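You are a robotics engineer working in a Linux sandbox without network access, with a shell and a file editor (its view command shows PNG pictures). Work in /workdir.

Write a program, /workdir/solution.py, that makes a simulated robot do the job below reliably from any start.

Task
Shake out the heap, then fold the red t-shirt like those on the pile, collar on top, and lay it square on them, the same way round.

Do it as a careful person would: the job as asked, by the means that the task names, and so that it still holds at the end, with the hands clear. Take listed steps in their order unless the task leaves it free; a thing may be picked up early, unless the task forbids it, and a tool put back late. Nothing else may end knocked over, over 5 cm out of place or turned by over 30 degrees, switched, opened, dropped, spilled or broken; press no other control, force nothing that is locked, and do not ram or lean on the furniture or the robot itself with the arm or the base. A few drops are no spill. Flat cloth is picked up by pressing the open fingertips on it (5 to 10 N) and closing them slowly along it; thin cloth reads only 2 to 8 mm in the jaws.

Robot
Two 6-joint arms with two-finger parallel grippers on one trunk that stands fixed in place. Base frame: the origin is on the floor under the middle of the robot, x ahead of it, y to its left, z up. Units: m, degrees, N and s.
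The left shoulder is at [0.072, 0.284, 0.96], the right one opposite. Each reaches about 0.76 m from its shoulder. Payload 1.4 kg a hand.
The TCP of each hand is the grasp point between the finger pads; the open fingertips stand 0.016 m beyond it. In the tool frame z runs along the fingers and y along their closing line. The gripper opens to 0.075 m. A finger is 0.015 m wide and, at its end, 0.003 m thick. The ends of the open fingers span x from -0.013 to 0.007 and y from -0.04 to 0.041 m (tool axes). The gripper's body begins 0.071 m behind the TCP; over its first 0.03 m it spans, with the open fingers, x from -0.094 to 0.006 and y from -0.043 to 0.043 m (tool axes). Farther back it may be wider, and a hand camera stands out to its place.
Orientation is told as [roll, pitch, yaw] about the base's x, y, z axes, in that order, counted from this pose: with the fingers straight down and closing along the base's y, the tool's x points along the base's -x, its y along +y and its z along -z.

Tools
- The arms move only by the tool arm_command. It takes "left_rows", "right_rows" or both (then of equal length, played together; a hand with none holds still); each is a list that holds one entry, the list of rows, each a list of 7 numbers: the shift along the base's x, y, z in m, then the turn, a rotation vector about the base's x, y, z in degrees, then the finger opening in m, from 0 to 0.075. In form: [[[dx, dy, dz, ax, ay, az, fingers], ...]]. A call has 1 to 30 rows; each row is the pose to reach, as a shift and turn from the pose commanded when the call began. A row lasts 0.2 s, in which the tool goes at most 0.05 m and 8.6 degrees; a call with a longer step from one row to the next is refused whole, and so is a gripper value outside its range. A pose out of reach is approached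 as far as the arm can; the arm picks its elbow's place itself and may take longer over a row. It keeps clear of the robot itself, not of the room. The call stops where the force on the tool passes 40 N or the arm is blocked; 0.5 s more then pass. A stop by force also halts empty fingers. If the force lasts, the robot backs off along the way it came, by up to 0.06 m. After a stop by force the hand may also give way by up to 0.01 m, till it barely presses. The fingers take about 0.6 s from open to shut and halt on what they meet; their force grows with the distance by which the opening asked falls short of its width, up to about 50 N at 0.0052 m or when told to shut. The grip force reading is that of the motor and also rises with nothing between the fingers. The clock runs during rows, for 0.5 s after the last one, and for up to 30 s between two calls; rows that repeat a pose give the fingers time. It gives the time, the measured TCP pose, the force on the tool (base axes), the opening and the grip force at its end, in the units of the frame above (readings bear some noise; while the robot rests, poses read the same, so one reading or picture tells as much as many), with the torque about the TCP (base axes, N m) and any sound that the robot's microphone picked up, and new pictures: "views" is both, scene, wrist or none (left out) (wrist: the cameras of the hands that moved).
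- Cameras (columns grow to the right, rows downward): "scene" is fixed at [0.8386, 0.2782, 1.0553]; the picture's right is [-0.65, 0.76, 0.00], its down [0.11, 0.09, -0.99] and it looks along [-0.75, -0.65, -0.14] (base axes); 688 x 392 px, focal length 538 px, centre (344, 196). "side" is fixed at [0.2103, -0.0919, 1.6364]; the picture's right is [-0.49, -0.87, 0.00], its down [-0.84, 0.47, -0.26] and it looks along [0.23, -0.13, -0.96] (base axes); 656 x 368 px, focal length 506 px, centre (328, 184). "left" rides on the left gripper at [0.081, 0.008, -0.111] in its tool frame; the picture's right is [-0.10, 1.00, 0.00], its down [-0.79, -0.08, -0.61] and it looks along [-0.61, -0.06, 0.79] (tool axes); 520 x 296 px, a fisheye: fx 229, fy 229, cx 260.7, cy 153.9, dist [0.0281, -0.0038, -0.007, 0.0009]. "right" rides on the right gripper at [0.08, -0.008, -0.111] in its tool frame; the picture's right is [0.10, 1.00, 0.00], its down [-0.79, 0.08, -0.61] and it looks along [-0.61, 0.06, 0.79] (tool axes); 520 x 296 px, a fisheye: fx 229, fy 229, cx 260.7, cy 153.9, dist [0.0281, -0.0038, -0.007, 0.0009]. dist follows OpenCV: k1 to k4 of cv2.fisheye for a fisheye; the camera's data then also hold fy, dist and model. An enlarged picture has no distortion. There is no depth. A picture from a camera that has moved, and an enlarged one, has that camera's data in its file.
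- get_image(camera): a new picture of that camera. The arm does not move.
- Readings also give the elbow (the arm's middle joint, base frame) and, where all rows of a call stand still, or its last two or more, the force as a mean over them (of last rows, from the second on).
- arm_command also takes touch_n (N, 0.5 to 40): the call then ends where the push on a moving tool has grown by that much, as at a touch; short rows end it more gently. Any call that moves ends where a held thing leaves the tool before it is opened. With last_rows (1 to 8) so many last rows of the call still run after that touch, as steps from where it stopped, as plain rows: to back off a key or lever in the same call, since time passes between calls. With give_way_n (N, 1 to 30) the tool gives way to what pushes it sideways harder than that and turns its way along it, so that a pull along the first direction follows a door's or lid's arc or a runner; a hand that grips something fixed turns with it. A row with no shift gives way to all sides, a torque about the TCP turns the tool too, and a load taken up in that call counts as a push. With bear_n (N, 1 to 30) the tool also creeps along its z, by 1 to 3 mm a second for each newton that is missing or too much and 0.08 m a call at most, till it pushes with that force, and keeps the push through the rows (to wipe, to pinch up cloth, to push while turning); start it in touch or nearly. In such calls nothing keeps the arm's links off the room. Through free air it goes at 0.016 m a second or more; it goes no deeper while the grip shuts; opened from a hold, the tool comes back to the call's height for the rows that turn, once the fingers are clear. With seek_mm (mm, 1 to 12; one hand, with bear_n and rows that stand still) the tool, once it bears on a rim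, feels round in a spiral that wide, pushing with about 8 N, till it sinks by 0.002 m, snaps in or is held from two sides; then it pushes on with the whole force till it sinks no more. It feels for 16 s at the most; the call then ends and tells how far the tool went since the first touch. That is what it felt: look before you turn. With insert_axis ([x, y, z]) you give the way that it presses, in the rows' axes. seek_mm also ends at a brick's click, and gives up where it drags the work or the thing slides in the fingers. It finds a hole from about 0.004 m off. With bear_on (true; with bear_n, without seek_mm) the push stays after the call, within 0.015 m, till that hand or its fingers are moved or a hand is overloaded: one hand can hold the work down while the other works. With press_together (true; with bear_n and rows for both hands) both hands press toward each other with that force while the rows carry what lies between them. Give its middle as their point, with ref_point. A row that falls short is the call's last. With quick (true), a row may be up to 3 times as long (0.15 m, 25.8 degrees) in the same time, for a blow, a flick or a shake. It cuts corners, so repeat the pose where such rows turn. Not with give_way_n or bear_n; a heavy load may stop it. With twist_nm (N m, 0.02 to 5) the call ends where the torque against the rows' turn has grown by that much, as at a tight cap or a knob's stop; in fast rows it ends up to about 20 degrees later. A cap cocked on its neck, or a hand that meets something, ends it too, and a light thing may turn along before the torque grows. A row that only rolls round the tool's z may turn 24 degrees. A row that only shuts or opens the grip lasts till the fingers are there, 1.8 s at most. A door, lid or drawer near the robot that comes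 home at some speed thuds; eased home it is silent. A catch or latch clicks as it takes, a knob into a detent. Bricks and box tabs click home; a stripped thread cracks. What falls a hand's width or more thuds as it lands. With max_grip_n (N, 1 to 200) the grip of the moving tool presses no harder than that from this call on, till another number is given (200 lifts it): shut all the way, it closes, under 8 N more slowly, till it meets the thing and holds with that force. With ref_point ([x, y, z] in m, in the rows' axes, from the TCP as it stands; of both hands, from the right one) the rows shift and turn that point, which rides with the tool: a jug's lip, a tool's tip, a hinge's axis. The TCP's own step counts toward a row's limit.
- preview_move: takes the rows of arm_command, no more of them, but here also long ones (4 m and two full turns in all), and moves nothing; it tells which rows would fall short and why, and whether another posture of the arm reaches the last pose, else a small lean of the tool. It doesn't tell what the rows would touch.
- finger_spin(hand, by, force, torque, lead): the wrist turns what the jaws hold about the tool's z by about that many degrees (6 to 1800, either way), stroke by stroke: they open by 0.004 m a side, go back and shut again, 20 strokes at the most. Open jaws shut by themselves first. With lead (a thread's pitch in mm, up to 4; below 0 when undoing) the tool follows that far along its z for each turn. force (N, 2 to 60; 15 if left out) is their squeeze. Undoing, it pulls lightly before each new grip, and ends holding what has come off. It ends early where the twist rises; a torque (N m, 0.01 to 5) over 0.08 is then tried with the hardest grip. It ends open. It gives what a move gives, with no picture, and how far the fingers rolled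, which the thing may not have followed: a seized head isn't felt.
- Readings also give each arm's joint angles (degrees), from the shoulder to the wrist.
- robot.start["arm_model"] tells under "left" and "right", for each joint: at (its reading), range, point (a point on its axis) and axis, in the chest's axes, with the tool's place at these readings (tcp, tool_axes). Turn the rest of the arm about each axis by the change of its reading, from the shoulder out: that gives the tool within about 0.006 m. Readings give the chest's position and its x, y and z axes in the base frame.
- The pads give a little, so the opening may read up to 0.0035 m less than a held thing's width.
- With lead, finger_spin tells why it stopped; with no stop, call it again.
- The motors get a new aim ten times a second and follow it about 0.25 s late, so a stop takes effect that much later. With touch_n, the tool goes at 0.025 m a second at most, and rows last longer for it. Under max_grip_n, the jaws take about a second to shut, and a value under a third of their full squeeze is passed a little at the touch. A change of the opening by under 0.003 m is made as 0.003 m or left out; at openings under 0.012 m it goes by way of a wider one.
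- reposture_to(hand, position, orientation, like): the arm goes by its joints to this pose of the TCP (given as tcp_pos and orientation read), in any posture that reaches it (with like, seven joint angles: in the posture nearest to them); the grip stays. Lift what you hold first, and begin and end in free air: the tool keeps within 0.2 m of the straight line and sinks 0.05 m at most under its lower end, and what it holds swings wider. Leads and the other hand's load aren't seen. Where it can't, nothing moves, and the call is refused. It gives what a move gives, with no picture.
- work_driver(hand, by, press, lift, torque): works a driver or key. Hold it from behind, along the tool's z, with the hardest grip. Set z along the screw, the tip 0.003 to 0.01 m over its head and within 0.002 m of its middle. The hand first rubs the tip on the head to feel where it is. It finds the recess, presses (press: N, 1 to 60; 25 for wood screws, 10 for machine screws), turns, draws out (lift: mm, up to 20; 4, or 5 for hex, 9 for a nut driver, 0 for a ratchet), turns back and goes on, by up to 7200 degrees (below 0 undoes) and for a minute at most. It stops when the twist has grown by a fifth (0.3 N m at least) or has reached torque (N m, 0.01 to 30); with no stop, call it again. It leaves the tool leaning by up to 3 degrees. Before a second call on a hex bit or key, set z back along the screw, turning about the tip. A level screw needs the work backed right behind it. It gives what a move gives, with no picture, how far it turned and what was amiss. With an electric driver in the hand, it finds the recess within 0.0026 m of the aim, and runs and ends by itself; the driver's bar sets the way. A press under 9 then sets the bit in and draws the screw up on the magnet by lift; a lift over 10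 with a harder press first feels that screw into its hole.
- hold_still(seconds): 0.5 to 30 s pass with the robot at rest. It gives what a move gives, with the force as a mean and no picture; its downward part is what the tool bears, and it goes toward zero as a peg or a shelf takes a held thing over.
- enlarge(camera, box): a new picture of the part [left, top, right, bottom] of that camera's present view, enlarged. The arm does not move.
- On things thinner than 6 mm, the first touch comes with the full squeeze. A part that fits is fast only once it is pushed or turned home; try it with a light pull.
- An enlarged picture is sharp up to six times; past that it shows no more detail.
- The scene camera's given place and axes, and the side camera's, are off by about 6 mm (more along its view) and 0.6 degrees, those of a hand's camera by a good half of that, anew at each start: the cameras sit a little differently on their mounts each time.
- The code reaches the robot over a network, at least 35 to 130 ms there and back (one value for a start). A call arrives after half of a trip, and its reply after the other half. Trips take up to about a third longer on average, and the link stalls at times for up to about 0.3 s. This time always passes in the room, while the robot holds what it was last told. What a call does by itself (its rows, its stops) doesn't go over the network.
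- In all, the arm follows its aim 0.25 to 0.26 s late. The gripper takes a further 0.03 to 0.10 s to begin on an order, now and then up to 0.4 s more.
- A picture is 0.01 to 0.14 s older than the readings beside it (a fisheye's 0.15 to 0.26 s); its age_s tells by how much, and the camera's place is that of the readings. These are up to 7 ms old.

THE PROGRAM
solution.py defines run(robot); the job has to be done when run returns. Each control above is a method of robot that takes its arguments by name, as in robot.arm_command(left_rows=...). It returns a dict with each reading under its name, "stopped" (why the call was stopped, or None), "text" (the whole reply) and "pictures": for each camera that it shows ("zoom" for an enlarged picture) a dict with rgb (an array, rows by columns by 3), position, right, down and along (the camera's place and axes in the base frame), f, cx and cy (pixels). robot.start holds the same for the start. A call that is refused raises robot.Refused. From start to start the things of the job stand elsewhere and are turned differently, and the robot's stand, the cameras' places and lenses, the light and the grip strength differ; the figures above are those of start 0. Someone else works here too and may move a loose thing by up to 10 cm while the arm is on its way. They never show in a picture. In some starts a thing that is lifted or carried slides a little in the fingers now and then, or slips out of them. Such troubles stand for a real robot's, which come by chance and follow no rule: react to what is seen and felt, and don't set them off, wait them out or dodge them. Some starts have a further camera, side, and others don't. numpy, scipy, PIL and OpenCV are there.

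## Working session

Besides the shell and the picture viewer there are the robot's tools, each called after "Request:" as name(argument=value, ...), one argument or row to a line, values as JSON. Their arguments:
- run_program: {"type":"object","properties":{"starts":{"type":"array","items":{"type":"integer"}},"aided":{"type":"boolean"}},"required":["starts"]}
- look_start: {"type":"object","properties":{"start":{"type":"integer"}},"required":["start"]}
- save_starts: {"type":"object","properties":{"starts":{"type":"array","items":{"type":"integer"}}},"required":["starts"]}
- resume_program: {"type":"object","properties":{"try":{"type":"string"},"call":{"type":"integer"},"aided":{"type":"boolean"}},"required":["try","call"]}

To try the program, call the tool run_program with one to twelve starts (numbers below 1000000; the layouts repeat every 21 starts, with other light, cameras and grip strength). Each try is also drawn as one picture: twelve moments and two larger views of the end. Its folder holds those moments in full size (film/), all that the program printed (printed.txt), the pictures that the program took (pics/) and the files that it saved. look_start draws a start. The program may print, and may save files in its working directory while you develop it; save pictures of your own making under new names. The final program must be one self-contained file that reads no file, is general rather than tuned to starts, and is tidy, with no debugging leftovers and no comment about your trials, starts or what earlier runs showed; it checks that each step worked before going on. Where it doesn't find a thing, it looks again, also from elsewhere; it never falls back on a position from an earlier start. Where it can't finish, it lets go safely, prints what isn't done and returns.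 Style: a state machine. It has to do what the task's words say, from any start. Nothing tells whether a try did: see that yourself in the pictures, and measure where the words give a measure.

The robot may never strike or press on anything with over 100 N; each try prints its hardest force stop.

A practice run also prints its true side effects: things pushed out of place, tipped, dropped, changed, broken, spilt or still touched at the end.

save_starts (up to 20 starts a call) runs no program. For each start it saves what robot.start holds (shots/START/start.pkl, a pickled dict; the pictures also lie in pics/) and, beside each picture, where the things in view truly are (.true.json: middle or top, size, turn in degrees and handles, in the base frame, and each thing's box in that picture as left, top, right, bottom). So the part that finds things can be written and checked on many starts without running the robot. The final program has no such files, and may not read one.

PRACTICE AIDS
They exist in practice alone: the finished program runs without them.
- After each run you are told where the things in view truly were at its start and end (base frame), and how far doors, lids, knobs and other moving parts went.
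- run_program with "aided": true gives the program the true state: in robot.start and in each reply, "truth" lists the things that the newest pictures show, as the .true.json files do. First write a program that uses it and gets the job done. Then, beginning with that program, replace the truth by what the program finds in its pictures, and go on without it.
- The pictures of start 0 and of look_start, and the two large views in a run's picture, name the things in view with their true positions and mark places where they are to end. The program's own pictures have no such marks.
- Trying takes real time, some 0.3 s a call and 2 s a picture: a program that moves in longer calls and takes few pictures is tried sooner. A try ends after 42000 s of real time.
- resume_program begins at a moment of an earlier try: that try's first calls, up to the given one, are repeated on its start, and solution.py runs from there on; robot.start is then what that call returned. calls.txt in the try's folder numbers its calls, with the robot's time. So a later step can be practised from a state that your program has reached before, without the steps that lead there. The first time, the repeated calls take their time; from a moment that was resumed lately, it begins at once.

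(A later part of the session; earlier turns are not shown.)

```bash
cd /workdir && cat src/p8_job.py
```

```text
# ----------------------------------------------------------------- the job

MIDDLE, RIGHT, FAR_RIGHT = np.array([(0.48, 0.), (0.5, -0.33), (0.52, -0.72)])
WORK_AREA = Box(0.55, 0., 0, [0.35, 0.24])
CLEAR_NECKLINE, FAINT_NECKLINE = 6.8, 3.
LEAST_HEM_LIKENESS = 0.6
MOST_VISITS = {'inspect_shirt': 24, 'fold_in_half': 12, 'fetch_pile': 12, 'return_pile': 14}
LAST_RESTART, LAST_SHAKE = 520, 800  # s on the robot's clock


class Job:
    """A state machine: each state looks, checks what was done before, takes one step and returns the next state."""

    def __init__(self, robot):
        self.eyes = Eyes(robot)
        self.arms = Arms(robot, self.eyes.joint_errors)
        self.visits, self.troubles = Counter(), 0
        self.tray = self.tray_home = self.pile = self.pile_home = None
        self.shirt_at, self.shirt, self.parcel = RIGHT, None, None
        self.laid, self.hem_shakes, self.sleeve_shakes, self.turns, self.tucks = None, 0, 0, 0, 0
        self.pile_away, self.stacked, self.given_up = False, False, False
        self.not_done = []

    def run(self):
        state = self.find_table
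        while state:
            self.visits[state.__name__] += 1
            if self.visits[state.__name__] > MOST_VISITS.get(state.__name__, 6):
                state = self.give_up(state)
                continue
            try:
                state, self.troubles = state(), 0
            except Trouble as trouble:
                print(f'{state.__name__}: {trouble}')
                self.troubles += 1
                self.free_hands()
        print('Not done: ' + '; '.join(self.not_done) if self.not_done else 'The shirt lies folded on the pile.')

    def give_up(self, state):
        """Note what is left undone and go on to what can still be put back."""
        if state == self.finish:
            return None
        if state == self.return_tray:
            self.not_done.append('the tray is not back in its place')
            return self.finish
        if state == self.return_pile:
            self.not_done.append('the pile is not back in its place')
        else:
            self.not_done.append(f'the shirt is not folded on the pile ({state.__name__} failed)')
        self.given_up = True
        if self.pile_away and state != self.return_pile:
            return self.return_pile
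        return self.return_tray if self.tray_home else self.finish

    def free_hands(self):
        """Put down whatever the hands still hold, and raise them."""
        arms = self.arms
        for _ in range(3):
            try:
                path = arms.path()
                carrying = [h for h in HANDS if arms.holds(h) and arms.aim[h][0][2] > TABLE_Z + 0.2]
                if len(carrying) == 1:
                    idle = other(carrying[0])
                    path.fingers(0.04, [idle]).to({idle: ASIDE[idle]}, by_joints=True)
                for x, z, lean in ((0.55, 1.15, 75), (0.56, 0.9, 45), (self.hem_x + 0.1, 0.78, 10)) if carrying else ():
                    y, half_span = 0.05 * self.pile_away, 0.125 * (len(carrying) - 1)
                    path.to({h: leaning(h, [x, y + SIDE[h] * half_span, z], 0, lean) for h in carrying})
                low = [h for h in HANDS if path.at[h][0][2] < TABLE_Z + 0.2]
                draw_back(let_go(path), low).by(0.04 * UP, low).run(max_grip_n=200)
                return arms.get_in_step()
            except Trouble as trouble:
                print(f'freeing the hands: {trouble}')

    # ---- looking

    @property
    def hem_x(self):
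        """How far from the robot to lay the hem."""
        return np.clip(self.eyes.corner[0] + 0.015, 0.295, 0.39)

    def look(self, point):
        goals = {'right': viewpoint(point)}
        if np.linalg.norm(self.arms.aim['left'][0] - ASIDE['left'][0]) > 0.05:
            goals['left'] = ASIDE['left']
        path = self.arms.path(*goals).to(goals, by_joints=True, opening=0.).wait(2)
        return self.eyes.survey(path.run(views='wrist'), 'right')

    def find(self, name, finder, point):
        """Look for a thing where it should be, then all along the table; returns it and the view."""
        for place in (point, point + [0, 0.12], point - [0, 0.12], MIDDLE, RIGHT, FAR_RIGHT):
            view = self.look(place)
            thing = finder(self.eyes, view)
            if thing:
                return thing, view
        raise Trouble(f'the {name} is not to be seen')

    def find_shirt(self):
        cloth = self.find('shirt', find_cloth, self.shirt_at)[0]
        if cloth.top.in_sight(cloth.outline).mean() < 0.95 and np.linalg.norm(cloth.middle - self.shirt_at) > 0.04:
            cloth = self.find('shirt', find_cloth, cloth.middle)[0]
        self.shirt_at = cloth.middle
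        return cloth

    # ---- making room

    def find_table(self):
        arms, eyes = self.arms, self.eyes
        if not eyes.calibrate(arms.reply):
            swing = 12 * self.visits['find_table']
            goals = {'left': forward('left', [swing - 30, 2, 44, 81, 60, 112]), 'right': viewpoint(MIDDLE - [0, swing / 500])}
            if not eyes.calibrate(arms.path().to(goals, by_joints=True, opening=0.).wait(2).run(views='wrist')):
                raise Trouble("the table's corner is not to be seen")
        near, left = eyes.corner
        goals = {'left': leaning('left', [near + 0.07, left - 0.08, 0.83], 0, -16), 'right': viewpoint(MIDDLE)}
        eyes.calibrate(arms.path().to(goals, by_joints=True, opening=0.).wait(2).run(views='wrist'))
        return self.park_tray

    def park_tray(self):
        """Slide the tray out of the only place that both hands reach."""
        self.tray = self.find('tray', find_tray, self.tray.origin if self.tray else MIDDLE)[0].lengthwise(45)
        if WORK_AREA.gap(self.tray.place, self.tray.half) > 0:
            return self.inspect_shirt
        self.tray_home = self.tray_home or self.tray
        self.tray = slide_tray(self.arms, self.tray, Frame(min(self.eyes.corner[0] + 0.54, 0.79), -0.39, 0))
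        return self.park_tray

    # ---- spreading the shirt out

    def inspect_shirt(self):
        """Judge how the shirt lies, and take the step that brings it nearer to lying flat on its face.

        Hanging by its hem lets the shoulders fall out, and hanging by its sleeves lets the hem fall out.
        """
        cloth = self.find_shirt()
        corners, likeness = cloth.hem()
        if likeness > LEAST_HEM_LIKENESS and self.laid in ('away', 'upright'):
            left, right = corners
            self.shirt, half = cloth.body(Frame(*(left + right) / 2, heading(left - right) - 90), HALF_WIDTH)
            length, aside = self.shirt.local(cloth.neck(self.shirt).origin)
            wide = half > HALF_WIDTH - 0.009 and not any(cloth.flaw_of_side(self.shirt, side) for side in (1, -1))
            straight = length > LENGTH - 0.04 and abs(aside) < 0.03 and abs(self.shirt.angle) < 9 and abs(self.shirt.origin[1]) < 0.04
            if wide and straight and self.shirt.origin[0] > self.hem_x + 0.05:
                return self.draw_nearer(cloth, corners)
            if wide and straight and self.face_up(cloth):
                return self.turn_over(cloth)
            if self.hem_shakes < 1 + wide and not (wide and straight and length > LENGTH - 0.023):
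                return self.shake_by_hem(cloth, corners)
            sleeves = min(cloth.extent(self.shirt, side, ARMPIT - 0.03, LENGTH) for side in (1, -1))
            if wide and straight and (sleeves > HALF_WIDTH + 0.018 or self.sleeve_shakes >= 2):
                return self.fold_left
        if self.arms.reply['t'] > LAST_SHAKE:
            return self.give_up(self.inspect_shirt)
        if self.laid and self.sleeve_shakes < 4:
            askew = self.laid == 'askew' or self.laid == 'away' and likeness < LEAST_HEM_LIKENESS
            self.sleeve_shakes += 1
            return self.shake_by_ends(cloth, cloth.sleeve_tips_askew(self.sleeve_shakes - 1) if askew else cloth.sleeve_tips())
        self.sleeve_shakes = 0
        return self.shake_by_ends(cloth)

    def face_up(self, cloth):
        """Whether the front of the collar shows; with each turn of the shirt it has to show more clearly."""
        return neckline(self.eyes, cloth.view, cloth.neck(self.shirt), CLOTH_Z)[0] > CLEAR_NECKLINE + 0.7 * min(self.turns, 3)

    def grips(self, cloth, tips, inset, yaws, free):
        """Poses just inside these tips, the farther in the more often it has gone wrong, and clear of the trunk."""
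        def pose(hand, tip, yaw):
            x, y = tip + (inset + 0.005 * min(self.troubles, 4)) * cloth.inward(tip)
            x = max(x, self.eyes.corner[0] + 0.012, BASE[hand][0] + 0.275 * abs(y - BASE[hand][1]))
            return fingertips_at(hand, (x, y, PINCH_Z), yaw, free)

        return {h: pose(h, tip, yaw) for h, tip, yaw in zip(HANDS, tips, yaws)}

    def take(self, cloth, poses, opening):
        path = self.arms.path().fingers(opening)
        path.to({h: (p + [0, SIDE[h] * 0.04, 0.12], R) for h, (p, R) in poses.items()}, by_joints=True)
        pinch(path, cloth, poses, opening, lift=0.03)
        self.shirt_at, self.laid = MIDDLE, None
        return Spread(self.arms)

    def take_hem(self, cloth, corners):
        return self.take(cloth, self.grips(cloth, corners, 0.014, (0, 0), 25), 0.04)

    def shake_by_ends(self, cloth, *wished):
        """Take the shirt by the wished pair of tips, or else by tips that lie far apart, and shake it out."""
        inset, opening = (0.014, 0.035) if self.laid else (0.008, 0.03)
        pairs = cloth.far_ends()
        for tips in (*wished, *pairs[:max(3, len(pairs) // 10)]):
            try:
                poses = self.grips(cloth, tips, inset, [heading(tip - BASE[h][:2]) for h, tip in zip(HANDS, tips)], 30)
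            except Trouble:
                continue
            if min(arms_gap(poses), arms_gap(raised(poses, 0.05))) < self.arms.least_gap:
                continue
            held = self.take(cloth, poses, opening)
            held.lift()
            held.stretch(0.28)
            held.shake()
            held.stretch(0.28)
            held.lay_away(self.hem_x)
            self.hem_shakes, self.laid = 0, 'askew' if held.half_span > 0.255 else 'away'
            return self.inspect_shirt
        return self.move_to_middle(cloth)

    def move_to_middle(self, cloth, lifted=False):
        """With one hand, lay the shirt where both reach it; from the pile it is lifted clear first."""
        hand = 'left' if self.shirt_at[1] > 0 else 'right'
        tip = cloth.tip(heading(np.array([self.hem_x, 0]) - self.shirt_at))
        point = tip + (0.033 if lifted else 0.012) * cloth.inward(tip)
        point = at_height(point, PINCH_Z + PILE_HEIGHT * (lifted and outside(self.pile.corners(), point[None])[0] < 0.01))
        path = self.arms.path().to({other(hand): ASIDE[other(hand)]}, by_joints=True)
        pinch(path, cloth, {hand: fingertips_at(hand, point, heading(point - BASE[hand]), 60)}, lift=0.03)
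        goal = np.array([self.hem_x + 0.12, -SIDE[hand] * (0.12 if lifted else 0.06)])
        for place in (self.shirt_at, goal) if lifted else ():
            path.to({hand: leaning(hand, at_height(place, 1.2), heading(place - BASE[hand][:2]), 45)})
        path.to({hand: leaning(hand, at_height(goal, 0.83 if lifted else 0.79), SIDE[hand] * -40)}, step=0.035)
        draw_back(let_go(path, [hand]), [hand]).run()
        self.shirt_at, self.laid = MIDDLE, None
        return self.inspect_shirt

    def shake_by_hem(self, cloth, corners):
        held = self.take_hem(cloth, corners)
        self.hem_shakes += 1
        held.lift()
        held.stretch(HALF_WIDTH - 0.01)
        if self.hem_shakes > 1:
            held.shake()
        held.fling(self.hem_x)
        self.laid = 'upright'
        return self.inspect_shirt

    def draw_nearer(self, cloth, corners):
        self.take_hem(cloth, corners).draw_to(self.hem_x)
        self.laid = 'upright'
        return self.inspect_shirt

    def turn_over(self, cloth):
        Side(self.arms, cloth, self.shirt, 'left').turn_over(self.hem_x)
        self.laid, self.hem_shakes, self.sleeve_shakes, self.turns = 'turned', 0, 0, self.turns + 1
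        return self.inspect_shirt

    # ---- folding

    def start_over(self, flaw, laid=None):
        print(f'starting over: {flaw}')
        self.laid, self.hem_shakes, self.tucks, self.stacked = laid, 0, 0, False
        return self.return_pile if self.pile_away else self.inspect_shirt

    def fold_left(self):
        return self.fold('left', self.fold_right)

    def fold_right(self):
        return self.fold('right', self.fold_in_half)

    def fold(self, hand, then):
        cloth, side = self.find_shirt(), SIDE[hand]
        shirt = self.shirt = cloth.follow(self.shirt, side)
        flaw = cloth.flaw_of_side(shirt, side)
        if flaw:
            return self.start_over(flaw, 'upright')
        Side(self.arms, cloth, shirt, hand).fold()
        return then

    def fold_in_half(self):
        cloth = self.find_shirt()
        strip = cloth.headed_for_neck(Frame(*cloth.body(self.shirt, FOLD_LINE)[0].origin, self.shirt.angle))
        for hand in HANDS:
            bulge = cloth.bulge(strip, SIDE[hand])
            if bulge is not None and self.tucks < 3:
                self.tucks += 1
                tuck_in(self.arms, cloth, strip, hand, bulge)
                return self.fold_in_half
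        flaw = cloth.flaw_of_fold(strip, 1) or cloth.flaw_of_fold(strip, -1)
        if flaw:
            return self.start_over(flaw, 'upright')
        fold_hem_to_collar(self.arms, cloth, strip, self.eyes.corner[0])
        self.shirt_at = np.array([0.55, strip.origin[1]])
        return self.turn_round

    def find_parcel(self, angle, z=TABLE_Z):
        """The folded shirt, headed for its collar, which lies roughly this way (None if it has come undone), and its cloth."""
        cloth = Cloth(self.eyes, self.find_shirt().view, z + 0.7 * SHIRT_HEIGHT)
        parcel = find_parcel(cloth.top)
        parcel = parcel and parcel.turned_to(angle)
        folded = parcel and (abs(2 * parcel.half - [PARCEL_LENGTH, 2 * FOLD_LINE]) < 0.04).all()
        return parcel if folded else None, cloth

    def turn_round(self):
        """Turn the folded shirt so that, flipped onto the pile, it has its collar where the pile's are."""
        parcel, cloth = self.find_parcel(0)
        if not parcel:
            return self.start_over('the folded shirt is not square')
        swing_round(self.arms, cloth, parcel, max(0.275, self.eyes.corner[0] - 0.03))
        self.shirt_at = MIDDLE
        return self.check_turn

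    def check_turn(self):
        self.parcel = self.find_parcel(180)[0]
        if not self.parcel or abs(wrap(self.parcel.angle - 180)) > 25:
            return self.start_over('the folded shirt did not turn as a whole')
        return self.fetch_pile

    # ---- stacking

    def slide_pile(self, goal, tolerance, holds_for, move, obstacles):
        """Slide the pile one arc further; returns False once it is at the goal, or can't come nearer."""
        def room(places):
            gaps = [box.gap(places, self.pile.half) for box in obstacles if box]
            return np.min(gaps + [places[..., 0] - self.eyes.corner[0] - 0.02], axis=0)

        def allowed(places):
            return room(places) > min(room(self.pile.place) - 0.005, 0.03)

        plan = plan_slide(self.pile, goal, np.array(tolerance), holds_for, allowed)
        if plan:
            self.pile_away = True
            move(self.arms, plan[0], self.pile.place, plan[1])
            self.pile = Box(*plan[1], self.pile.half)
        return bool(plan)

    def fetch_pile(self):
        pile, view = self.find('pile', find_pile, self.pile.origin if self.pile else FAR_RIGHT)
        if not self.pile_away:
            pile = pile.lengthwise(0)
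            ends = [neckline(self.eyes, view, pile.moved([sign * pile.half[0], 0], 90 - 90 * sign), PILE_TOP)[0] for sign in (1, -1)]
            self.pile = self.pile_home = pile.turned_to(pile.angle + (180 if ends[1] > max(2 * ends[0], CLEAR_NECKLINE + 1) else 0))
        self.pile = Box(*pile.lengthwise(self.pile.angle).place, self.pile_home.half)
        beside = self.parcel.corners()[:, 1].min() - self.pile.half[1] - 0.04
        goal = np.array([max(0.435, self.eyes.corner[0] + 0.08), min(beside, -0.215), 0])
        if self.slide_pile(goal, (0.025, 0.02, 8), tow_holds, tow, [self.tray, self.parcel]):
            return self.fetch_pile
        if np.linalg.norm(self.pile.origin - goal[:2]) > 0.06:
            raise Trouble('the pile cannot be brought within reach of both hands')
        return self.stack

    def stack(self):
        parcel, cloth = self.find_parcel(self.parcel.angle)
        if not parcel:
            return self.start_over('the folded shirt has come undone')
        lay_on_pile(self.arms, cloth, parcel, self.pile)
        self.shirt_at = self.pile.origin
        return self.check_stack

    def check_stack(self):
        parcel, cloth = self.find_parcel(self.pile.angle, PILE_TOP)
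        clearness, aside = neckline(self.eyes, cloth.view, self.pile.moved([self.pile.half[0] + 0.005, 0]), cloth.top.z, 0.06)
        square = parcel and abs(self.pile.local(parcel.corners()) - self.pile.local(self.pile.corners())).max() < 0.035
        if not square or clearness < FAINT_NECKLINE or abs(aside) > 0.033:
            if self.arms.reply['t'] < LAST_RESTART:
                return self.take_off
            self.not_done.append('the shirt is not folded neatly with its collar in the middle')
        self.stacked = True
        return self.return_pile

    def take_off(self):
        """Take a badly laid shirt off the pile again."""
        cloth = self.find_shirt()
        if outside(self.pile.corners(), cloth.outline).min() > 0.01 and outside(self.pile.corners(), cloth.middle[None]) > 0:
            return self.start_over('the shirt did not lie square on the pile')
        self.move_to_middle(Cloth(self.eyes, cloth.view, PILE_TOP), lifted=True)
        return self.take_off

    # ---- tidying up

    def return_pile(self):
        pile = self.find('pile', find_stack if self.stacked else find_pile, self.pile.origin)[0]
        self.pile = Box(*pile.turned_to(self.pile.angle).place, self.pile_home.half)
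        if self.slide_pile(self.pile_home.place, (0.014, 0.014, 7), push_holds, push, [self.tray]):
            return self.return_pile
        if np.linalg.norm(self.pile.origin - self.pile_home.origin) > 0.045:
            raise Trouble('the pile cannot be pushed to its place')
        self.pile_away = False
        return self.return_tray if self.stacked or self.given_up else self.inspect_shirt

    def return_tray(self):
        home = self.tray_home
        if home:
            self.tray = self.find('tray', find_tray, self.tray.origin)[0].lengthwise(45)
        if not home or np.linalg.norm(self.tray.origin - home.origin) < 0.03 and abs(self.tray.angle - home.angle) < 14:
            return self.finish
        self.tray = slide_tray(self.arms, self.tray, home)
        return self.return_tray

    def finish(self):
        """With both hands well clear, see that the shirt has stayed on the pile."""
        if not self.stacked:
            self.arms.path().to(ASIDE, by_joints=True, opening=0.04).run()
            return None
        stack = self.find('pile', find_stack, self.pile.origin)[0].turned_to(self.pile.angle)
        if (stack.half - self.pile.half).max() > 0.022:
            self.not_done.append('the shirt does not lie square on the pile')
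        return None


def run(robot):
    Job(robot).run()
```

```bash
cd /workdir && cat src/p1_geom.py src/p2_arms.py
```

```text
"""Shake out a red t-shirt, fold it like those on the pile and lay it on them."""
from collections import Counter

import cv2
import numpy as np
from scipy.ndimage import map_coordinates
from scipy.optimize import least_squares
from scipy.spatial.transform import Rotation

HANDS = ('left', 'right')
TABLE_Z, TABLE_THICKNESS = 0.74, 0.03
UP = np.array([0., 0., 1.])


class Trouble(Exception):
    """A step did not work; the message says how."""


# ---------------------------------------------------------------- geometry

def rx(a):
    c, s = np.cos(np.radians(a)), np.sin(np.radians(a))
    return np.array([[1, 0, 0], [0, c, -s], [0, s, c]])


def ry(a):
    c, s = np.cos(np.radians(a)), np.sin(np.radians(a))
    return np.array([[c, 0, s], [0, 1, 0], [-s, 0, c]])


def rz(a):
    c, s = np.cos(np.radians(a)), np.sin(np.radians(a))
    return np.array([[c, -s, 0], [s, c, 0], [0, 0, 1]])


def to_rotvec(R):
    return Rotation.from_matrix(R).as_rotvec(degrees=True)


def from_rotvec(v):
    return Rotation.from_rotvec(v, degrees=True).as_matrix()


def heading(v):
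    return np.degrees(np.arctan2(v[..., 1], v[..., 0]))


def wrap(a, period=360):
    return (a + period / 2) % period - period / 2


def unit(v):
    return v / np.linalg.norm(v, axis=-1, keepdims=True)


def turned(vectors, angles):
    c, s = np.cos(np.radians(angles)), np.sin(np.radians(angles))
    return np.stack([c * vectors[..., 0] - s * vectors[..., 1], s * vectors[..., 0] + c * vectors[..., 1]], -1)


def towards(angle):
    return turned(np.array([1., 0.]), angle)


def at_height(xy, z):
    xy = np.asarray(xy, float)[..., :2]
    return np.concatenate([xy, np.full(xy.shape[:-1] + (1,), z)], -1)


class Frame:
    """A place and heading on the table: u runs along the heading, v to its left."""

    def __init__(self, x, y, angle):
        self.origin, self.angle = np.array([x, y], float), float(angle)
        self.axes, self.place = rz(angle)[:2, :2], np.array([x, y, angle], float)

    def world(self, uv):
        return self.origin + np.asarray(uv, float) @ self.axes.T

    def local(self, xy):
        return (np.asarray(xy, float)[..., :2] - self.origin) @ self.axes

    def moved(self, uv, turn=0.):
        return Frame(*self.world(uv), self.angle + turn)


# -------------------------------------------------------------- kinematics

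DOWN = np.diag([-1., 1., -1.])
SIDE = {'left': 1., 'right': -1.}
BASE = {'left': np.array([0.06, 0.3, 0.96]), 'right': np.array([0.06, -0.3, 0.96])}
UPPER_ARM, FOREARM, FOREARM_RISE, WRIST_LINK = 0.264, 0.245, 0.06, 0.074
WRIST_TO_TCP = np.array([0.044, 0., 0.1663])
TCP_TO_CAMERA = np.array([0.081, 0., -0.111])
TRUNK_FRONT, TRUNK_TOP, TRUNK_HALF_WIDTH = 0.165, 0.93, 0.47
FINGERTIP = 0.016
JOINT_LOW = np.array([-148., -88., 30., -88., 2., -118.])  # a straighter elbow misreads forces
JOINT_HIGH = np.array([173., 118., 175., 88., 178., 118.])


def tool(yaw=0., lean=0., roll=0.):
    """Fingers down, leaned towards the heading `yaw`, closing across it unless rolled."""
    return rz(yaw) @ ry(-lean) @ rz(roll) @ DOWN


def forward(hand, q):
    s = -SIDE[hand]
    R = rz(s * q[0])
    p = BASE[hand] + R @ [0.02, 0, 0]
    R = R @ ry(q[1])
    p = p + R @ [0, 0, UPPER_ARM]
    R = R @ ry(q[2] - 90)
    p = p + R @ [FOREARM, 0, FOREARM_RISE]
    R = R @ ry(q[3] - 90)
    p = p + R @ [0, 0, -WRIST_LINK]
    R = R @ rx(-s * (q[4] - 90)) @ rz(-s * q[5]) @ DOWN
    return p + R @ WRIST_TO_TCP, R


def inverse(hand, p, R):
    s = -SIDE[hand]
    w = p - R @ WRIST_TO_TCP - BASE[hand]
    azimuth = heading(w)
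    M = rz(-azimuth) @ R @ DOWN
    pitch = np.arctan2(M[0, 2], M[2, 2])
    swing = np.degrees(np.arcsin(np.clip(-M[1, 2], -1, 1)))
    roll = np.degrees(np.arctan2(M[1, 0], M[1, 1]))
    x = np.hypot(w[0], w[1]) - 0.02 + WRIST_LINK * np.sin(pitch)
    z = w[2] + WRIST_LINK * np.cos(pitch)
    fore = np.hypot(FOREARM, FOREARM_RISE)
    c = (x * x + z * z - UPPER_ARM ** 2 - fore ** 2) / (2 * UPPER_ARM * fore)
    if abs(c) > 1:
        return None
    bend = np.arccos(c)
    q2 = np.degrees(np.arctan2(x, z) - np.arctan2(fore * np.sin(bend), UPPER_ARM + fore * c))
    q3 = np.degrees(bend + np.arctan2(FOREARM_RISE, FOREARM))
    return np.array([s * azimuth, q2, q3, np.degrees(pitch) - q2 - q3 + 180, 90 - s * swing, -s * roll])


def misplacement(hand, joints, errors):
    """How the hand is truly turned (a rotation vector) and shifted if its joints are off their readings by these errors."""
    (p, R), (true_p, true_R) = forward(hand, joints), forward(hand, joints + errors)
    return to_rotvec(true_R @ R.T), true_p - p


def slack(hand, p, R):
    """Degrees left to the nearest joint limit; negative when the pose is out of reach."""
    q = inverse(hand, np.asarray(p, float), R)
    return -99. if q is None else min((q - JOINT_LOW).min(), (JOINT_HIGH - q).min())


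def within_reach(hand, p, R, most=0.06):
    """The pose itself or, if it lies just beyond the arm's reach, the nearest one towards the shoulder."""
    inward = unit(BASE[hand] - p + R @ WRIST_TO_TCP)
    for distance in np.arange(0, most, 0.002):
        if inverse(hand, p + (distance - 0.003) * inward, R) is not None and slack(hand, p + distance * inward, R) > 0.5:
            return p + distance * inward, R
    return p, R


def trunk_gap(p, R):
    """How far the hand's camera and wrist stay in front of the trunk."""
    return min((p + R @ TCP_TO_CAMERA)[0] - 0.02, (p - R @ WRIST_TO_TCP)[0] - 0.037) - TRUNK_FRONT


def arms_gap(poses):
    """Roughly the clearance between the two arms in these poses."""
    def points(hand, p, R):
        q = inverse(hand, p, R)
        turn = rz(-SIDE[hand] * q[0])
        shoulder = BASE[hand] + turn @ [0.02, 0, 0]
        elbow, forearm = shoulder + turn @ ry(q[1]) @ [0, 0, UPPER_ARM], turn @ ry(q[1] + q[2] - 90)
        bend, wrist = elbow + forearm @ [FOREARM, 0, FOREARM_RISE], p - R @ WRIST_TO_TCP
        links = ((shoulder, elbow), (elbow + forearm @ [0.05, 0, FOREARM_RISE], bend), (bend, wrist), (wrist, p),
                 (p - 0.11 * R[:, 2], p + R @ TCP_TO_CAMERA))
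        return np.vstack([np.linspace(*link, 9) for link in links])

    left, right = (points(h, *poses[h]) for h in HANDS)
    radii = np.repeat([0.06, 0.047, 0.061, 0.02, 0.012], 9)
    return (np.linalg.norm(left[:, None] - right, axis=-1) - radii - radii[:, None]).min()


def read_pose(reply, hand):
    turn = Rotation.from_euler('xyz', reply[hand + '_orientation'], degrees=True)
    return np.array(reply[hand + '_tcp_pos']), turn.as_matrix() @ DOWN


def leaning(hand, p, yaw=0., lean=0., roll=0.):
    """The pose at p, within reach, whose lean and roll are nearest to the wished ones."""
    p = np.array(p, float)
    rolls = np.linspace(roll, 0, 1 + int(abs(roll) / 8))
    for _, t, r in sorted((abs(t - lean) + abs(r - roll) / 2, t, r) for t in range(-30, 111, 2) for r in rolls):
        R = tool(yaw, t, r)
        if slack(hand, p, R) > 4 and (p[2] > TRUNK_TOP or trunk_gap(p, R) > 0):
            return p, R
    raise Trouble(f'the {hand} hand cannot reach {np.round(p, 2)}')


# ------------------------------------------------------------------ motion

class Arms:
    """Keeps the commanded poses and sends rows to the robot."""

    def __init__(self, robot, joint_errors):
        self.robot, self.reply, self.joint_errors = robot, robot.start, joint_errors
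        self.aim = {h: read_pose(self.reply, h) for h in HANDS}
        self.opening = {h: self.width(h) if self.width(h) > 0.015 else 0. for h in HANDS}
        self.in_step, self.deeper, self.least_gap = True, {h: 0. for h in HANDS}, -0.005

    def width(self, hand):
        return min(self.reply[hand + '_gripper_width'], 0.075)

    def holds(self, hand, thickness=0.):
        return self.opening[hand] == 0 and self.width(hand) > max(thickness, 0.0008)

    def lag(self, hand):
        """How far the hand has stayed off its commanded place."""
        return read_pose(self.reply, hand)[0] - self.aim[hand][0]

    def command_for(self, hand, p, R):
        """The pose to command for the hand to come to this one in spite of its joints' errors."""
        p, R = within_reach(hand, np.array(p, float), R, 0.15)
        joints = inverse(hand, p, R)
        if joints is not None:
            error = misplacement(hand, joints, self.joint_errors[hand])[1] * [1, 1, 0.5]
            p = p - np.minimum(error, [max(trunk_gap(p, R), 0), np.inf, np.inf])
        return p, R

    def path(self, *hands):
        return Path(self, hands or HANDS)

    def play(self, rows, views=None, **options):
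        count = len(next(iter(rows.values())))
        for first in range(0, count, 30):
            part = {h: r[first:first + 30] for h, r in rows.items()}
            arguments = {h + '_rows': [[[*map(float, p - self.aim[h][0]), *map(float, to_rotvec(R @ self.aim[h][1].T)),
                                         float(opening)] for p, R, opening in r]] for h, r in part.items()}
            if views and first + 30 >= count:
                arguments['views'] = views
            try:
                self.reply = self.robot.arm_command(**arguments, **options)
            except self.robot.Refused as refusal:
                raise Trouble(f'a move was refused: {refusal}')
            short = next((line for line in self.reply['text'].splitlines() if 'out of reach' in line), None)
            cut = self.reply['stopped'] or short
            for h, r in part.items():
                self.aim[h] = read_pose(self.reply, h) if cut else r[-1][:2]
                self.opening[h] = r[-1][2] if not cut else self.width(h) if self.width(h) > 0.015 else 0.
            if cut:
                self.in_step &= not short
                self.least_gap += 0.025 * ('other arm' in cut)
                raise Trouble(cut)
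        return self.reply

    def get_in_step(self):
        """After a move fell short, the commanded poses are known only roughly: set them anew."""
        if not self.in_step:
            for hand, (p, R) in self.aim.items():
                angles = Rotation.from_matrix(R @ DOWN).as_euler('xyz', degrees=True)
                try:
                    self.reply = self.robot.reposture_to(hand=hand, position=p.tolist(), orientation=angles.tolist(),
                                                         like=self.reply[hand + '_joint angles'])
                except self.robot.Refused:
                    self.aim[hand] = read_pose(self.reply, hand)
            self.in_step = True


class Path:
    """Rows for one or both hands, put together stretch by stretch."""

    def __init__(self, arms, hands):
        self.arms, self.rows = arms, {h: [] for h in hands}
        self.at, self.opening = dict(arms.aim), dict(arms.opening)

    @staticmethod
    def _between(hand, start, goal, count, by_joints):
        """Poses along the straight line or, if so wished or that leaves the reach, along the joints' way."""
        steps = np.arange(1, count + 1) / count
        turn = to_rotvec(goal[1] @ start[1].T)
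        line = [within_reach(hand, start[0] + (goal[0] - start[0]) * s, from_rotvec(turn * s) @ start[1]) for s in steps]
        a, b = inverse(hand, *start), inverse(hand, *goal)
        if a is None or b is None or not by_joints and all(slack(hand, *pose) > 0.4 for pose in line):
            return line
        return [forward(hand, a + (b - a) * s) for s in steps]

    def _move(self, goals, step=0.047, turn=8.3, rows=1, by_joints=False, opening=None):
        """Move the given hands together, in as few rows as the step and turn per row allow."""
        goals = {h: within_reach(h, *goal, 0.15) for h, goal in goals.items()}
        while True:
            poses = {h: self._between(h, self.at[h], g, rows, by_joints) for h, g in goals.items()}
            need = max([max(np.linalg.norm(b[0] - a[0]) / step, np.linalg.norm(to_rotvec(b[1] @ a[1].T)) / turn)
                        for h in poses for a, b in zip([self.at[h]] + poses[h], poses[h])], default=0)
            if need <= 1 or rows > 90:
                break
            rows = max(rows + 1, int(rows * need))
        for h in self.rows:
            begin = self.opening[h]
            if h in goals:
                self.at[h] = goals[h]
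                self.opening[h] = begin if opening is None else opening
            widths = np.linspace(begin, self.opening[h], rows + 1)[1:]
            self.rows[h] += [(*pose, w) for pose, w in zip(poses.get(h, [self.at[h]] * rows), widths)]
        return self

    def to(self, goals, **how):
        return self._move({h: self.arms.command_for(h, *goal) for h, goal in goals.items()}, **how)

    def each_by(self, shifts, **how):
        return self._move({h: (self.at[h][0] + shift, self.at[h][1]) for h, shift in shifts.items()}, **how)

    def by(self, shift, hands=None, **how):
        return self.each_by({h: shift for h in hands or self.rows}, **how)

    def wait(self, rows=1):
        return self._move({}, rows=rows)

    def fingers(self, opening, hands=None):
        """Set the opening for the rows that follow."""
        self.opening.update({h: opening for h in hands or self.rows})
        return self

    def run(self, **options):
        rows, self.rows = self.rows, {h: [] for h in self.rows}
        reply = self.arms.play(rows, **options)
        self.at, self.opening = dict(self.arms.aim), dict(self.arms.opening)
        return reply
```

```bash
cd /workdir && cat src/p4_things.py src/p5_shirt.py
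```

```text
# ---------------------------------------------------------- tray and pile

RED = (-15, 30), 0.33
CARDBOARD = (34, 63), 0.17
TRAY_HEIGHT = 0.055
PILE_HEIGHT, SHIRT_HEIGHT = 0.042, 0.02
PILE_TOP = TABLE_Z + PILE_HEIGHT


class Box(Frame):
    """A rectangle on the table; `half` holds half its length (along u) and half its width."""

    def __init__(self, x, y, angle, half):
        super().__init__(x, y, angle)
        self.half = np.array(half, float)

    def corners(self):
        return self.world(self.half * [(-1, -1), (1, -1), (1, 1), (-1, 1)])

    def turned_to(self, angle):
        """The same rectangle, described by the one of its four headings nearest to angle."""
        quarters = int(np.round(wrap(angle - self.angle) / 90))
        return Box(*self.origin, wrap(self.angle + 90 * quarters), self.half[::-1] if quarters % 2 else self.half)

    def lengthwise(self, angle):
        """The same rectangle, headed along its longer side and within a right angle of angle."""
        longer = self.angle + (90 if self.half[1] > self.half[0] else 0)
        return self.turned_to(angle + wrap(longer - angle, 180))

    def gap(self, places, half):
        """The clearance to rectangles of this half size at these places (rows of x, y, angle)."""
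        offset, angle = self.local(places[..., :2]), places[..., 2] - self.angle
        c, s = abs(np.cos(np.radians(angle)))[..., None], abs(np.sin(np.radians(angle)))[..., None]
        along_own = abs(offset) - self.half - c * half - s * half[::-1]
        along_theirs = abs(turned(offset, -angle)) - half - c * self.half - s * self.half[::-1]
        return np.maximum(along_own, along_theirs).max(-1)


def outside(polygon, points):
    """Signed distance of points from a convex, anticlockwise polygon."""
    normals = unit(np.roll(polygon, -1, 0) - polygon)[:, ::-1] * [1, -1]
    return ((points[:, None] - polygon) * normals).sum(-1).max(1)


def fit_box(top, mask, depth, tolerance):
    """The upright box, with its top in the map's plane, that has the mask's outline; None if there is none."""
    outline, area = top.outline(cv2.morphologyEx(mask, cv2.MORPH_CLOSE, np.ones((5, 5), np.uint8)))
    if area < 0.02:
        return None
    (x, y), size, angle = cv2.minAreaRect(outline.astype(np.float32))
    seen = top.in_sight(outline)
    if seen.mean() < 0.85:
        return None
    eye = top.view.position
    shrink = (eye[2] - top.z) / (eye[2] - top.z + depth)

    def errors(p):
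        rim = Box(*p[:3], p[3:]).corners()
        hull = np.vstack([rim, eye[:2] + (rim - eye[:2]) * shrink])
        return outside(hull[cv2.convexHull(hull.astype(np.float32), returnPoints=False)[:, 0]], outline[seen][::2])

    fit = least_squares(errors, [x, y, angle, size[0] / 2, size[1] / 2], loss='cauchy', f_scale=0.003,
                        x_scale=[1, 1, 400, 1, 1])
    return Box(*fit.x[:3], fit.x[3:]) if np.percentile(abs(fit.fun), 70) < tolerance and min(fit.x[3:]) > 0.06 else None


def find_tray(eyes, view):
    top = eyes.top(view, TABLE_Z + TRAY_HEIGHT)
    return fit_box(top, top.coloured(*CARDBOARD), TRAY_HEIGHT, 0.005)


def pile_mask(top):
    """Cloth that is neither red nor the colour of cardboard."""
    return top.coloured((65, 181), 0.25) | top.coloured((-181, -60), 0.2)


def find_pile(eyes, view):
    top = eyes.top(view, PILE_TOP - 0.005)
    return fit_box(top, pile_mask(top), PILE_HEIGHT - 0.01, 0.008)


def find_stack(eyes, view):
    """The pile with the red shirt on it."""
    top = eyes.top(view, PILE_TOP + SHIRT_HEIGHT / 2)
    return fit_box(top, pile_mask(top) | top.coloured(*RED), PILE_HEIGHT + SHIRT_HEIGHT / 2 - 0.005, 0.012)


def find_parcel(top):
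    """The folded red shirt, in a map at the height of its top."""
    return fit_box(top, top.coloured(*RED), SHIRT_HEIGHT / 2, 0.012)


def neckline(eyes, view, neck, z, doubt=0.014):
    """How clearly the round seam of a collar's front stands out from the cloth's grain, and how far to the left it lies.

    The frame `neck` lies in the middle of the shirt's upper edge, give or take `doubt`, and heads away from its body.
    """
    zoom = eyes.enlarged(view, at_height(neck.world([(u, side * (0.066 + doubt)) for u in (doubt, -0.11) for side in (1, -1)]), z))
    x, y = neck.origin
    top = eyes.top(zoom, z, (x - 0.15, x + 0.15, y - 0.15, y + 0.15), 0.0005)
    shade = np.log(top.rgb.mean(2)).astype(np.float32)
    seams = cv2.GaussianBlur(shade, (0, 0), 7) - cv2.GaussianBlur(shade, (0, 0), 2)
    u, v, radius = (a[..., None] for a in np.mgrid[-0.085:doubt - 0.059:0.001, -doubt:doubt + 0.001:0.002, 0.045:0.066:0.005])
    around = np.radians(np.linspace(-55, 55, 60))

    def darkness(bend):
        rise = 1 - np.cos(around)
        arcs = np.stack([u + radius * (rise if bend > 0 else rise.max() - rise), v + radius * np.sin(around)], -1)
        return np.percentile(top.value(seams, neck.world(arcs)), 35, axis=-1)

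    like_a_collar, the_other_way = darkness(1), darkness(-1)
    return (like_a_collar.max() - the_other_way.mean()) / the_other_way.std(), v.flat[like_a_collar.argmax()]


# ------------------------------------------------------ the shirt's shape
#
# The shirt's frame lies in the middle of its hem and heads for its collar.

HALF_WIDTH, LENGTH, ARMPIT, SLEEVE_SPAN = 0.16, 0.425, 0.26, 0.45
CLOTH_Z = TABLE_Z + 0.006
FOLD_LINE, PARCEL_LENGTH = 0.08, 0.21
FARTHEST_HOLD = 0.71


class Cloth:
    """The outline of the red cloth, whose edges lie at height z."""

    def __init__(self, eyes, view, z=CLOTH_Z):
        self.eyes, self.view = eyes, view
        self.top = top = eyes.top(view, z)
        self.outline, self.area = top.outline(top.coloured(*RED))
        mask = np.zeros(top.clear.shape, np.uint8)
        if self.area:
            cv2.fillPoly(mask, [np.round((self.outline - top.origin) / top.cell)[:, ::-1].astype(np.int32)], 1)
        self.points = top.points[mask > 0]
        self.middle = self.points.mean(0) if self.area else None
        inner, outer = (cv2.distanceTransform(m, cv2.DIST_L2, 5) for m in (mask, 1 - mask))
        self._depth = (inner - outer) * top.cell

    def depth(self, points):
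        """How far inside the outline the points lie; negative outside."""
        return self.top.value(self._depth + 1, points) - 1

    def offset(self, reply, hand, point):
        """How far the cloth round this point lies from where it was seen from afar.

        A camera that looks at it at a slant tells only how far it lies to the side.
        """
        (x, y), view = point[:2], self.eyes.view(reply, hand)
        close = self.eyes.top(view, self.top.z, (x - 0.05, x + 0.05, y - 0.05, y + 0.05))
        red, distance = close.coloured(*RED) > 0, np.linalg.norm(close.points - (x, y), axis=-1)
        known = close.clear & (distance < 0.05) & (red | (close.rgb.max(2) > 0.35))
        if known.sum() < 300:
            return np.zeros(2)
        shifts = np.mgrid[-0.046:0.047:0.002, -0.046:0.047:0.002].reshape(2, -1).T
        depth = self.depth(close.points[known] - shifts[:, None])
        wrong = np.clip(np.where(red[known], -depth, depth) / 0.004 + 0.5, 0, 1)
        misfit = np.average(wrong, 1, np.exp(-(distance[known] / 0.04) ** 2))
        best = (misfit + 50 * (shifts ** 2).sum(1)).argmin()
        sight = unit(view.position - point)
        ahead, doubt = unit(sight[:2]), np.interp(sight[2], [0.65, 0.8], [1, 0.1])
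        shift = shifts[best] - doubt * (shifts[best] @ ahead) * ahead
        if misfit[best] > 0.2 or np.linalg.norm(shift) > 0.04:
            raise Trouble('the shirt is not where it was seen')
        return np.clip(shift, -0.01, 0.01)

    def tip(self, direction, near=None, within=0.06):
        """The outline's outermost point in this direction, if so wished of those near a point."""
        ahead = self.outline @ towards(direction)
        if near is not None:
            ahead = ahead - 2 * np.maximum(np.linalg.norm(self.outline - near, axis=1) - within, 0)
        return self.outline[ahead.argmax()]

    def inward(self, point):
        """The direction that leads into the cloth from a point near its edge."""
        distances = np.linalg.norm(self.points - point[:2], axis=1)
        return unit(self.points[distances < distances.min() + 0.035].mean(0) - point[:2])

    def tips(self):
        return np.unique([self.tip(direction) for direction in range(0, 360, 10)], axis=0)

    def far_ends(self):
        """Pairs of tips, each with the left one first; those that lie farthest apart come first."""
        tips = sorted(self.tips(), key=lambda tip: tip[1])
        return sorted(((a, b) for i, a in enumerate(tips) for b in tips[:i]), key=lambda ends: -np.linalg.norm(ends[0] - ends[1]))

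    def hem(self):
        """The two tips most like the ends of a hem on the near side, and how like (0 to 1)."""
        best = None, 0.
        for a, b in self.far_ends():
            up = unit(turned(b - a, 90))
            if 1.45 * HALF_WIDTH < np.linalg.norm(b - a) < 2.15 * HALF_WIDTH and abs(heading(up)) < 30 and up @ (self.middle - a) > 0:
                edges = np.vstack([np.linspace(a, b, 20), np.linspace(a, a + 0.12 * up, 10), np.linspace(b, b + 0.12 * up, 10)])
                likeness = np.exp(-(self.depth(edges) / 0.018) ** 2).mean()
                best = max(best, ((a, b), likeness), key=lambda pair: pair[1])
        return best

    def sleeve_tips(self):
        """The outermost points, left and right, of the far half, as far as the hands reach it."""
        x = self.outline[:, 0]
        points = self.outline[(x >= min(self.middle[0], 0.6)) & (x < 0.67)]
        return [points[(points @ towards(60 * s)).argmax()] for s in (1, -1)] if len(points) else self.far_ends()[0]

    def sleeve_tips_askew(self, guess):
        """After it hung by one sleeve only: the other sleeve, which lies nearest, and one of the ends it hung by, the likelier first."""
        nearest = self.tip(180)
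        ends = sorted(self.sleeve_tips(), key=lambda end: abs(np.linalg.norm(end - nearest) - SLEEVE_SPAN))
        return sorted([nearest, ends[guess % 2]], key=lambda tip: -tip[1])

    def body(self, guess, half):
        """The frame and half width that fit the hem and the sides below the sleeves."""
        points = self.outline[guess.local(self.outline)[:, 0] < ARMPIT - 0.04]
        if len(points) < 50:
            raise Trouble('the shirt is not where it was laid')

        def errors(x):
            u, v = Frame(*x[:3]).local(points).T
            return np.maximum(-u, abs(v) - x[3])

        x = least_squares(errors, [*guess.place, half], loss='cauchy', f_scale=0.004, x_scale=[1, 1, 300, 1]).x
        return Frame(*x[:3]), x[3]

    def follow(self, frame, side):
        """The shirt's frame again, by the hem, the collar and the side that is still spread out."""
        u, v = frame.local(self.outline).T
        hem, edge = (u < 0.03) & (abs(v) < 0.06), (u > 0.06) & (u < ARMPIT - 0.04) & (side * v > FOLD_LINE + 0.03)
        if min(hem.sum(), edge.sum()) >= 10:
            frame = frame.moved([np.median(u[hem]), np.polyfit(u[edge], v[edge], 1)[1] - side * HALF_WIDTH])
        return self.headed_for_neck(frame)

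    def headed_for_neck(self, frame):
        return Frame(*frame.origin, heading(self.neck(frame).origin - frame.origin))

    def neck(self, frame):
        """The middle of the collar's edge, between its two tips, as a frame that heads like the shirt's."""
        ends = [self.tip(frame.angle + 15 * s, frame.world([LENGTH + 0.01, 0.052 * s]), 0.03) for s in (1, -1)]
        return Frame(*np.mean(ends, 0), frame.angle).moved([-0.012, 0])

    def extent(self, frame, side, low, high):
        """How far the cloth reaches to this side (1 left, -1 right) between two levels above the hem."""
        u, v = frame.local(self.outline).T
        return np.max(side * v[(u > low) & (u < high)], initial=-1.)

    def sleeve_hold(self, frame, side):
        """Where to take a sleeve, in the shirt's frame and mirrored to its left."""
        u, v = frame.local(self.points).T
        sleeve = (u > ARMPIT - 0.04) & (u < max(FARTHEST_HOLD - frame.origin[0], ARMPIT + 0.03))
        outer = sleeve & (side * v > (side * v[sleeve]).max() - 0.03)
        return np.array([u[outer].mean(), side * v[outer].mean()])

    def hem_corner(self, frame, side):
        """Where the hem and a side meet, in the shirt's frame and mirrored to its left."""
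        u, v = frame.local(self.outline).T
        v = side * v
        close = (u < 0.1) & (v > HALF_WIDTH - 0.06)
        if close.sum() < 20:
            raise Trouble('a corner of the hem is not to be seen')
        return np.array([np.percentile(u[close], 10), np.percentile(v[close & (u < u[close].min() + 0.05)], 85)])

    def span(self, frame, low, high):
        """The middle of the cloth between two levels, and half the span to hold it by."""
        left, right = (self.extent(frame, side, low, high) for side in (1, -1))
        return (left - right) / 2, np.clip((left + right) / 2 - 0.02, 0.064, 0.08)

    def fold_edge(self, parcel):
        """The middle of the folded shirt's fold, as a frame that heads away from the collar, and half the span to hold it by."""
        frame = parcel.moved([-parcel.half[0], 0], 180)
        middle, half = self.span(frame, -0.04, -0.012)
        u, v = frame.local(self.outline).T
        ends = [(np.max(u[abs(v - end) < 0.006], initial=-0.03), end) for end in (middle + half, middle - half)]
        return frame.moved(np.mean(ends, 0), heading(np.subtract(*ends)) - 90), half

    def flaw_of_side(self, frame, side):
        """What keeps this side from lying spread out, or None."""
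        if self.extent(frame, side, ARMPIT - 0.03, LENGTH) < HALF_WIDTH - 0.012:
            return 'a sleeve is turned in'
        if self.depth(frame.world([LENGTH - 0.05, side * 0.11])) < 0:
            return 'a shoulder is turned in'
        edge = frame.world([(u, side * HALF_WIDTH) for u in np.arange(0.04, 0.21, 0.02)])
        if self.depth(edge).min() < -0.02 or self.depth(frame.world([0, side * HALF_WIDTH])) < -0.035:
            return 'a side is turned in'

    def flaw_of_fold(self, frame, side):
        """What is wrong with this side, which has been turned over, or None."""
        widths = [self.extent(frame, side, u, u + 0.06) for u in np.arange(0.02, 0.36, 0.06)]
        if max(widths) > FOLD_LINE + 0.034 or min(widths) < FOLD_LINE - 0.03:
            return 'a side is not folded straight'

    def bulge(self, frame, side):
        """Where the upper half of a folded side sticks out, in the shirt's frame and mirrored to its left; None if it doesn't."""
        u, v = frame.local(self.outline).T
        out = (u > LENGTH / 2) & (side * v > FOLD_LINE + 0.027)
        if out.sum() > 5:
            return np.array([u[out].mean(), np.percentile(side * v[out], 80)])


def find_cloth(eyes, view):
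    cloth = Cloth(eyes, view)
    return cloth if cloth.area > 0.008 else None
```

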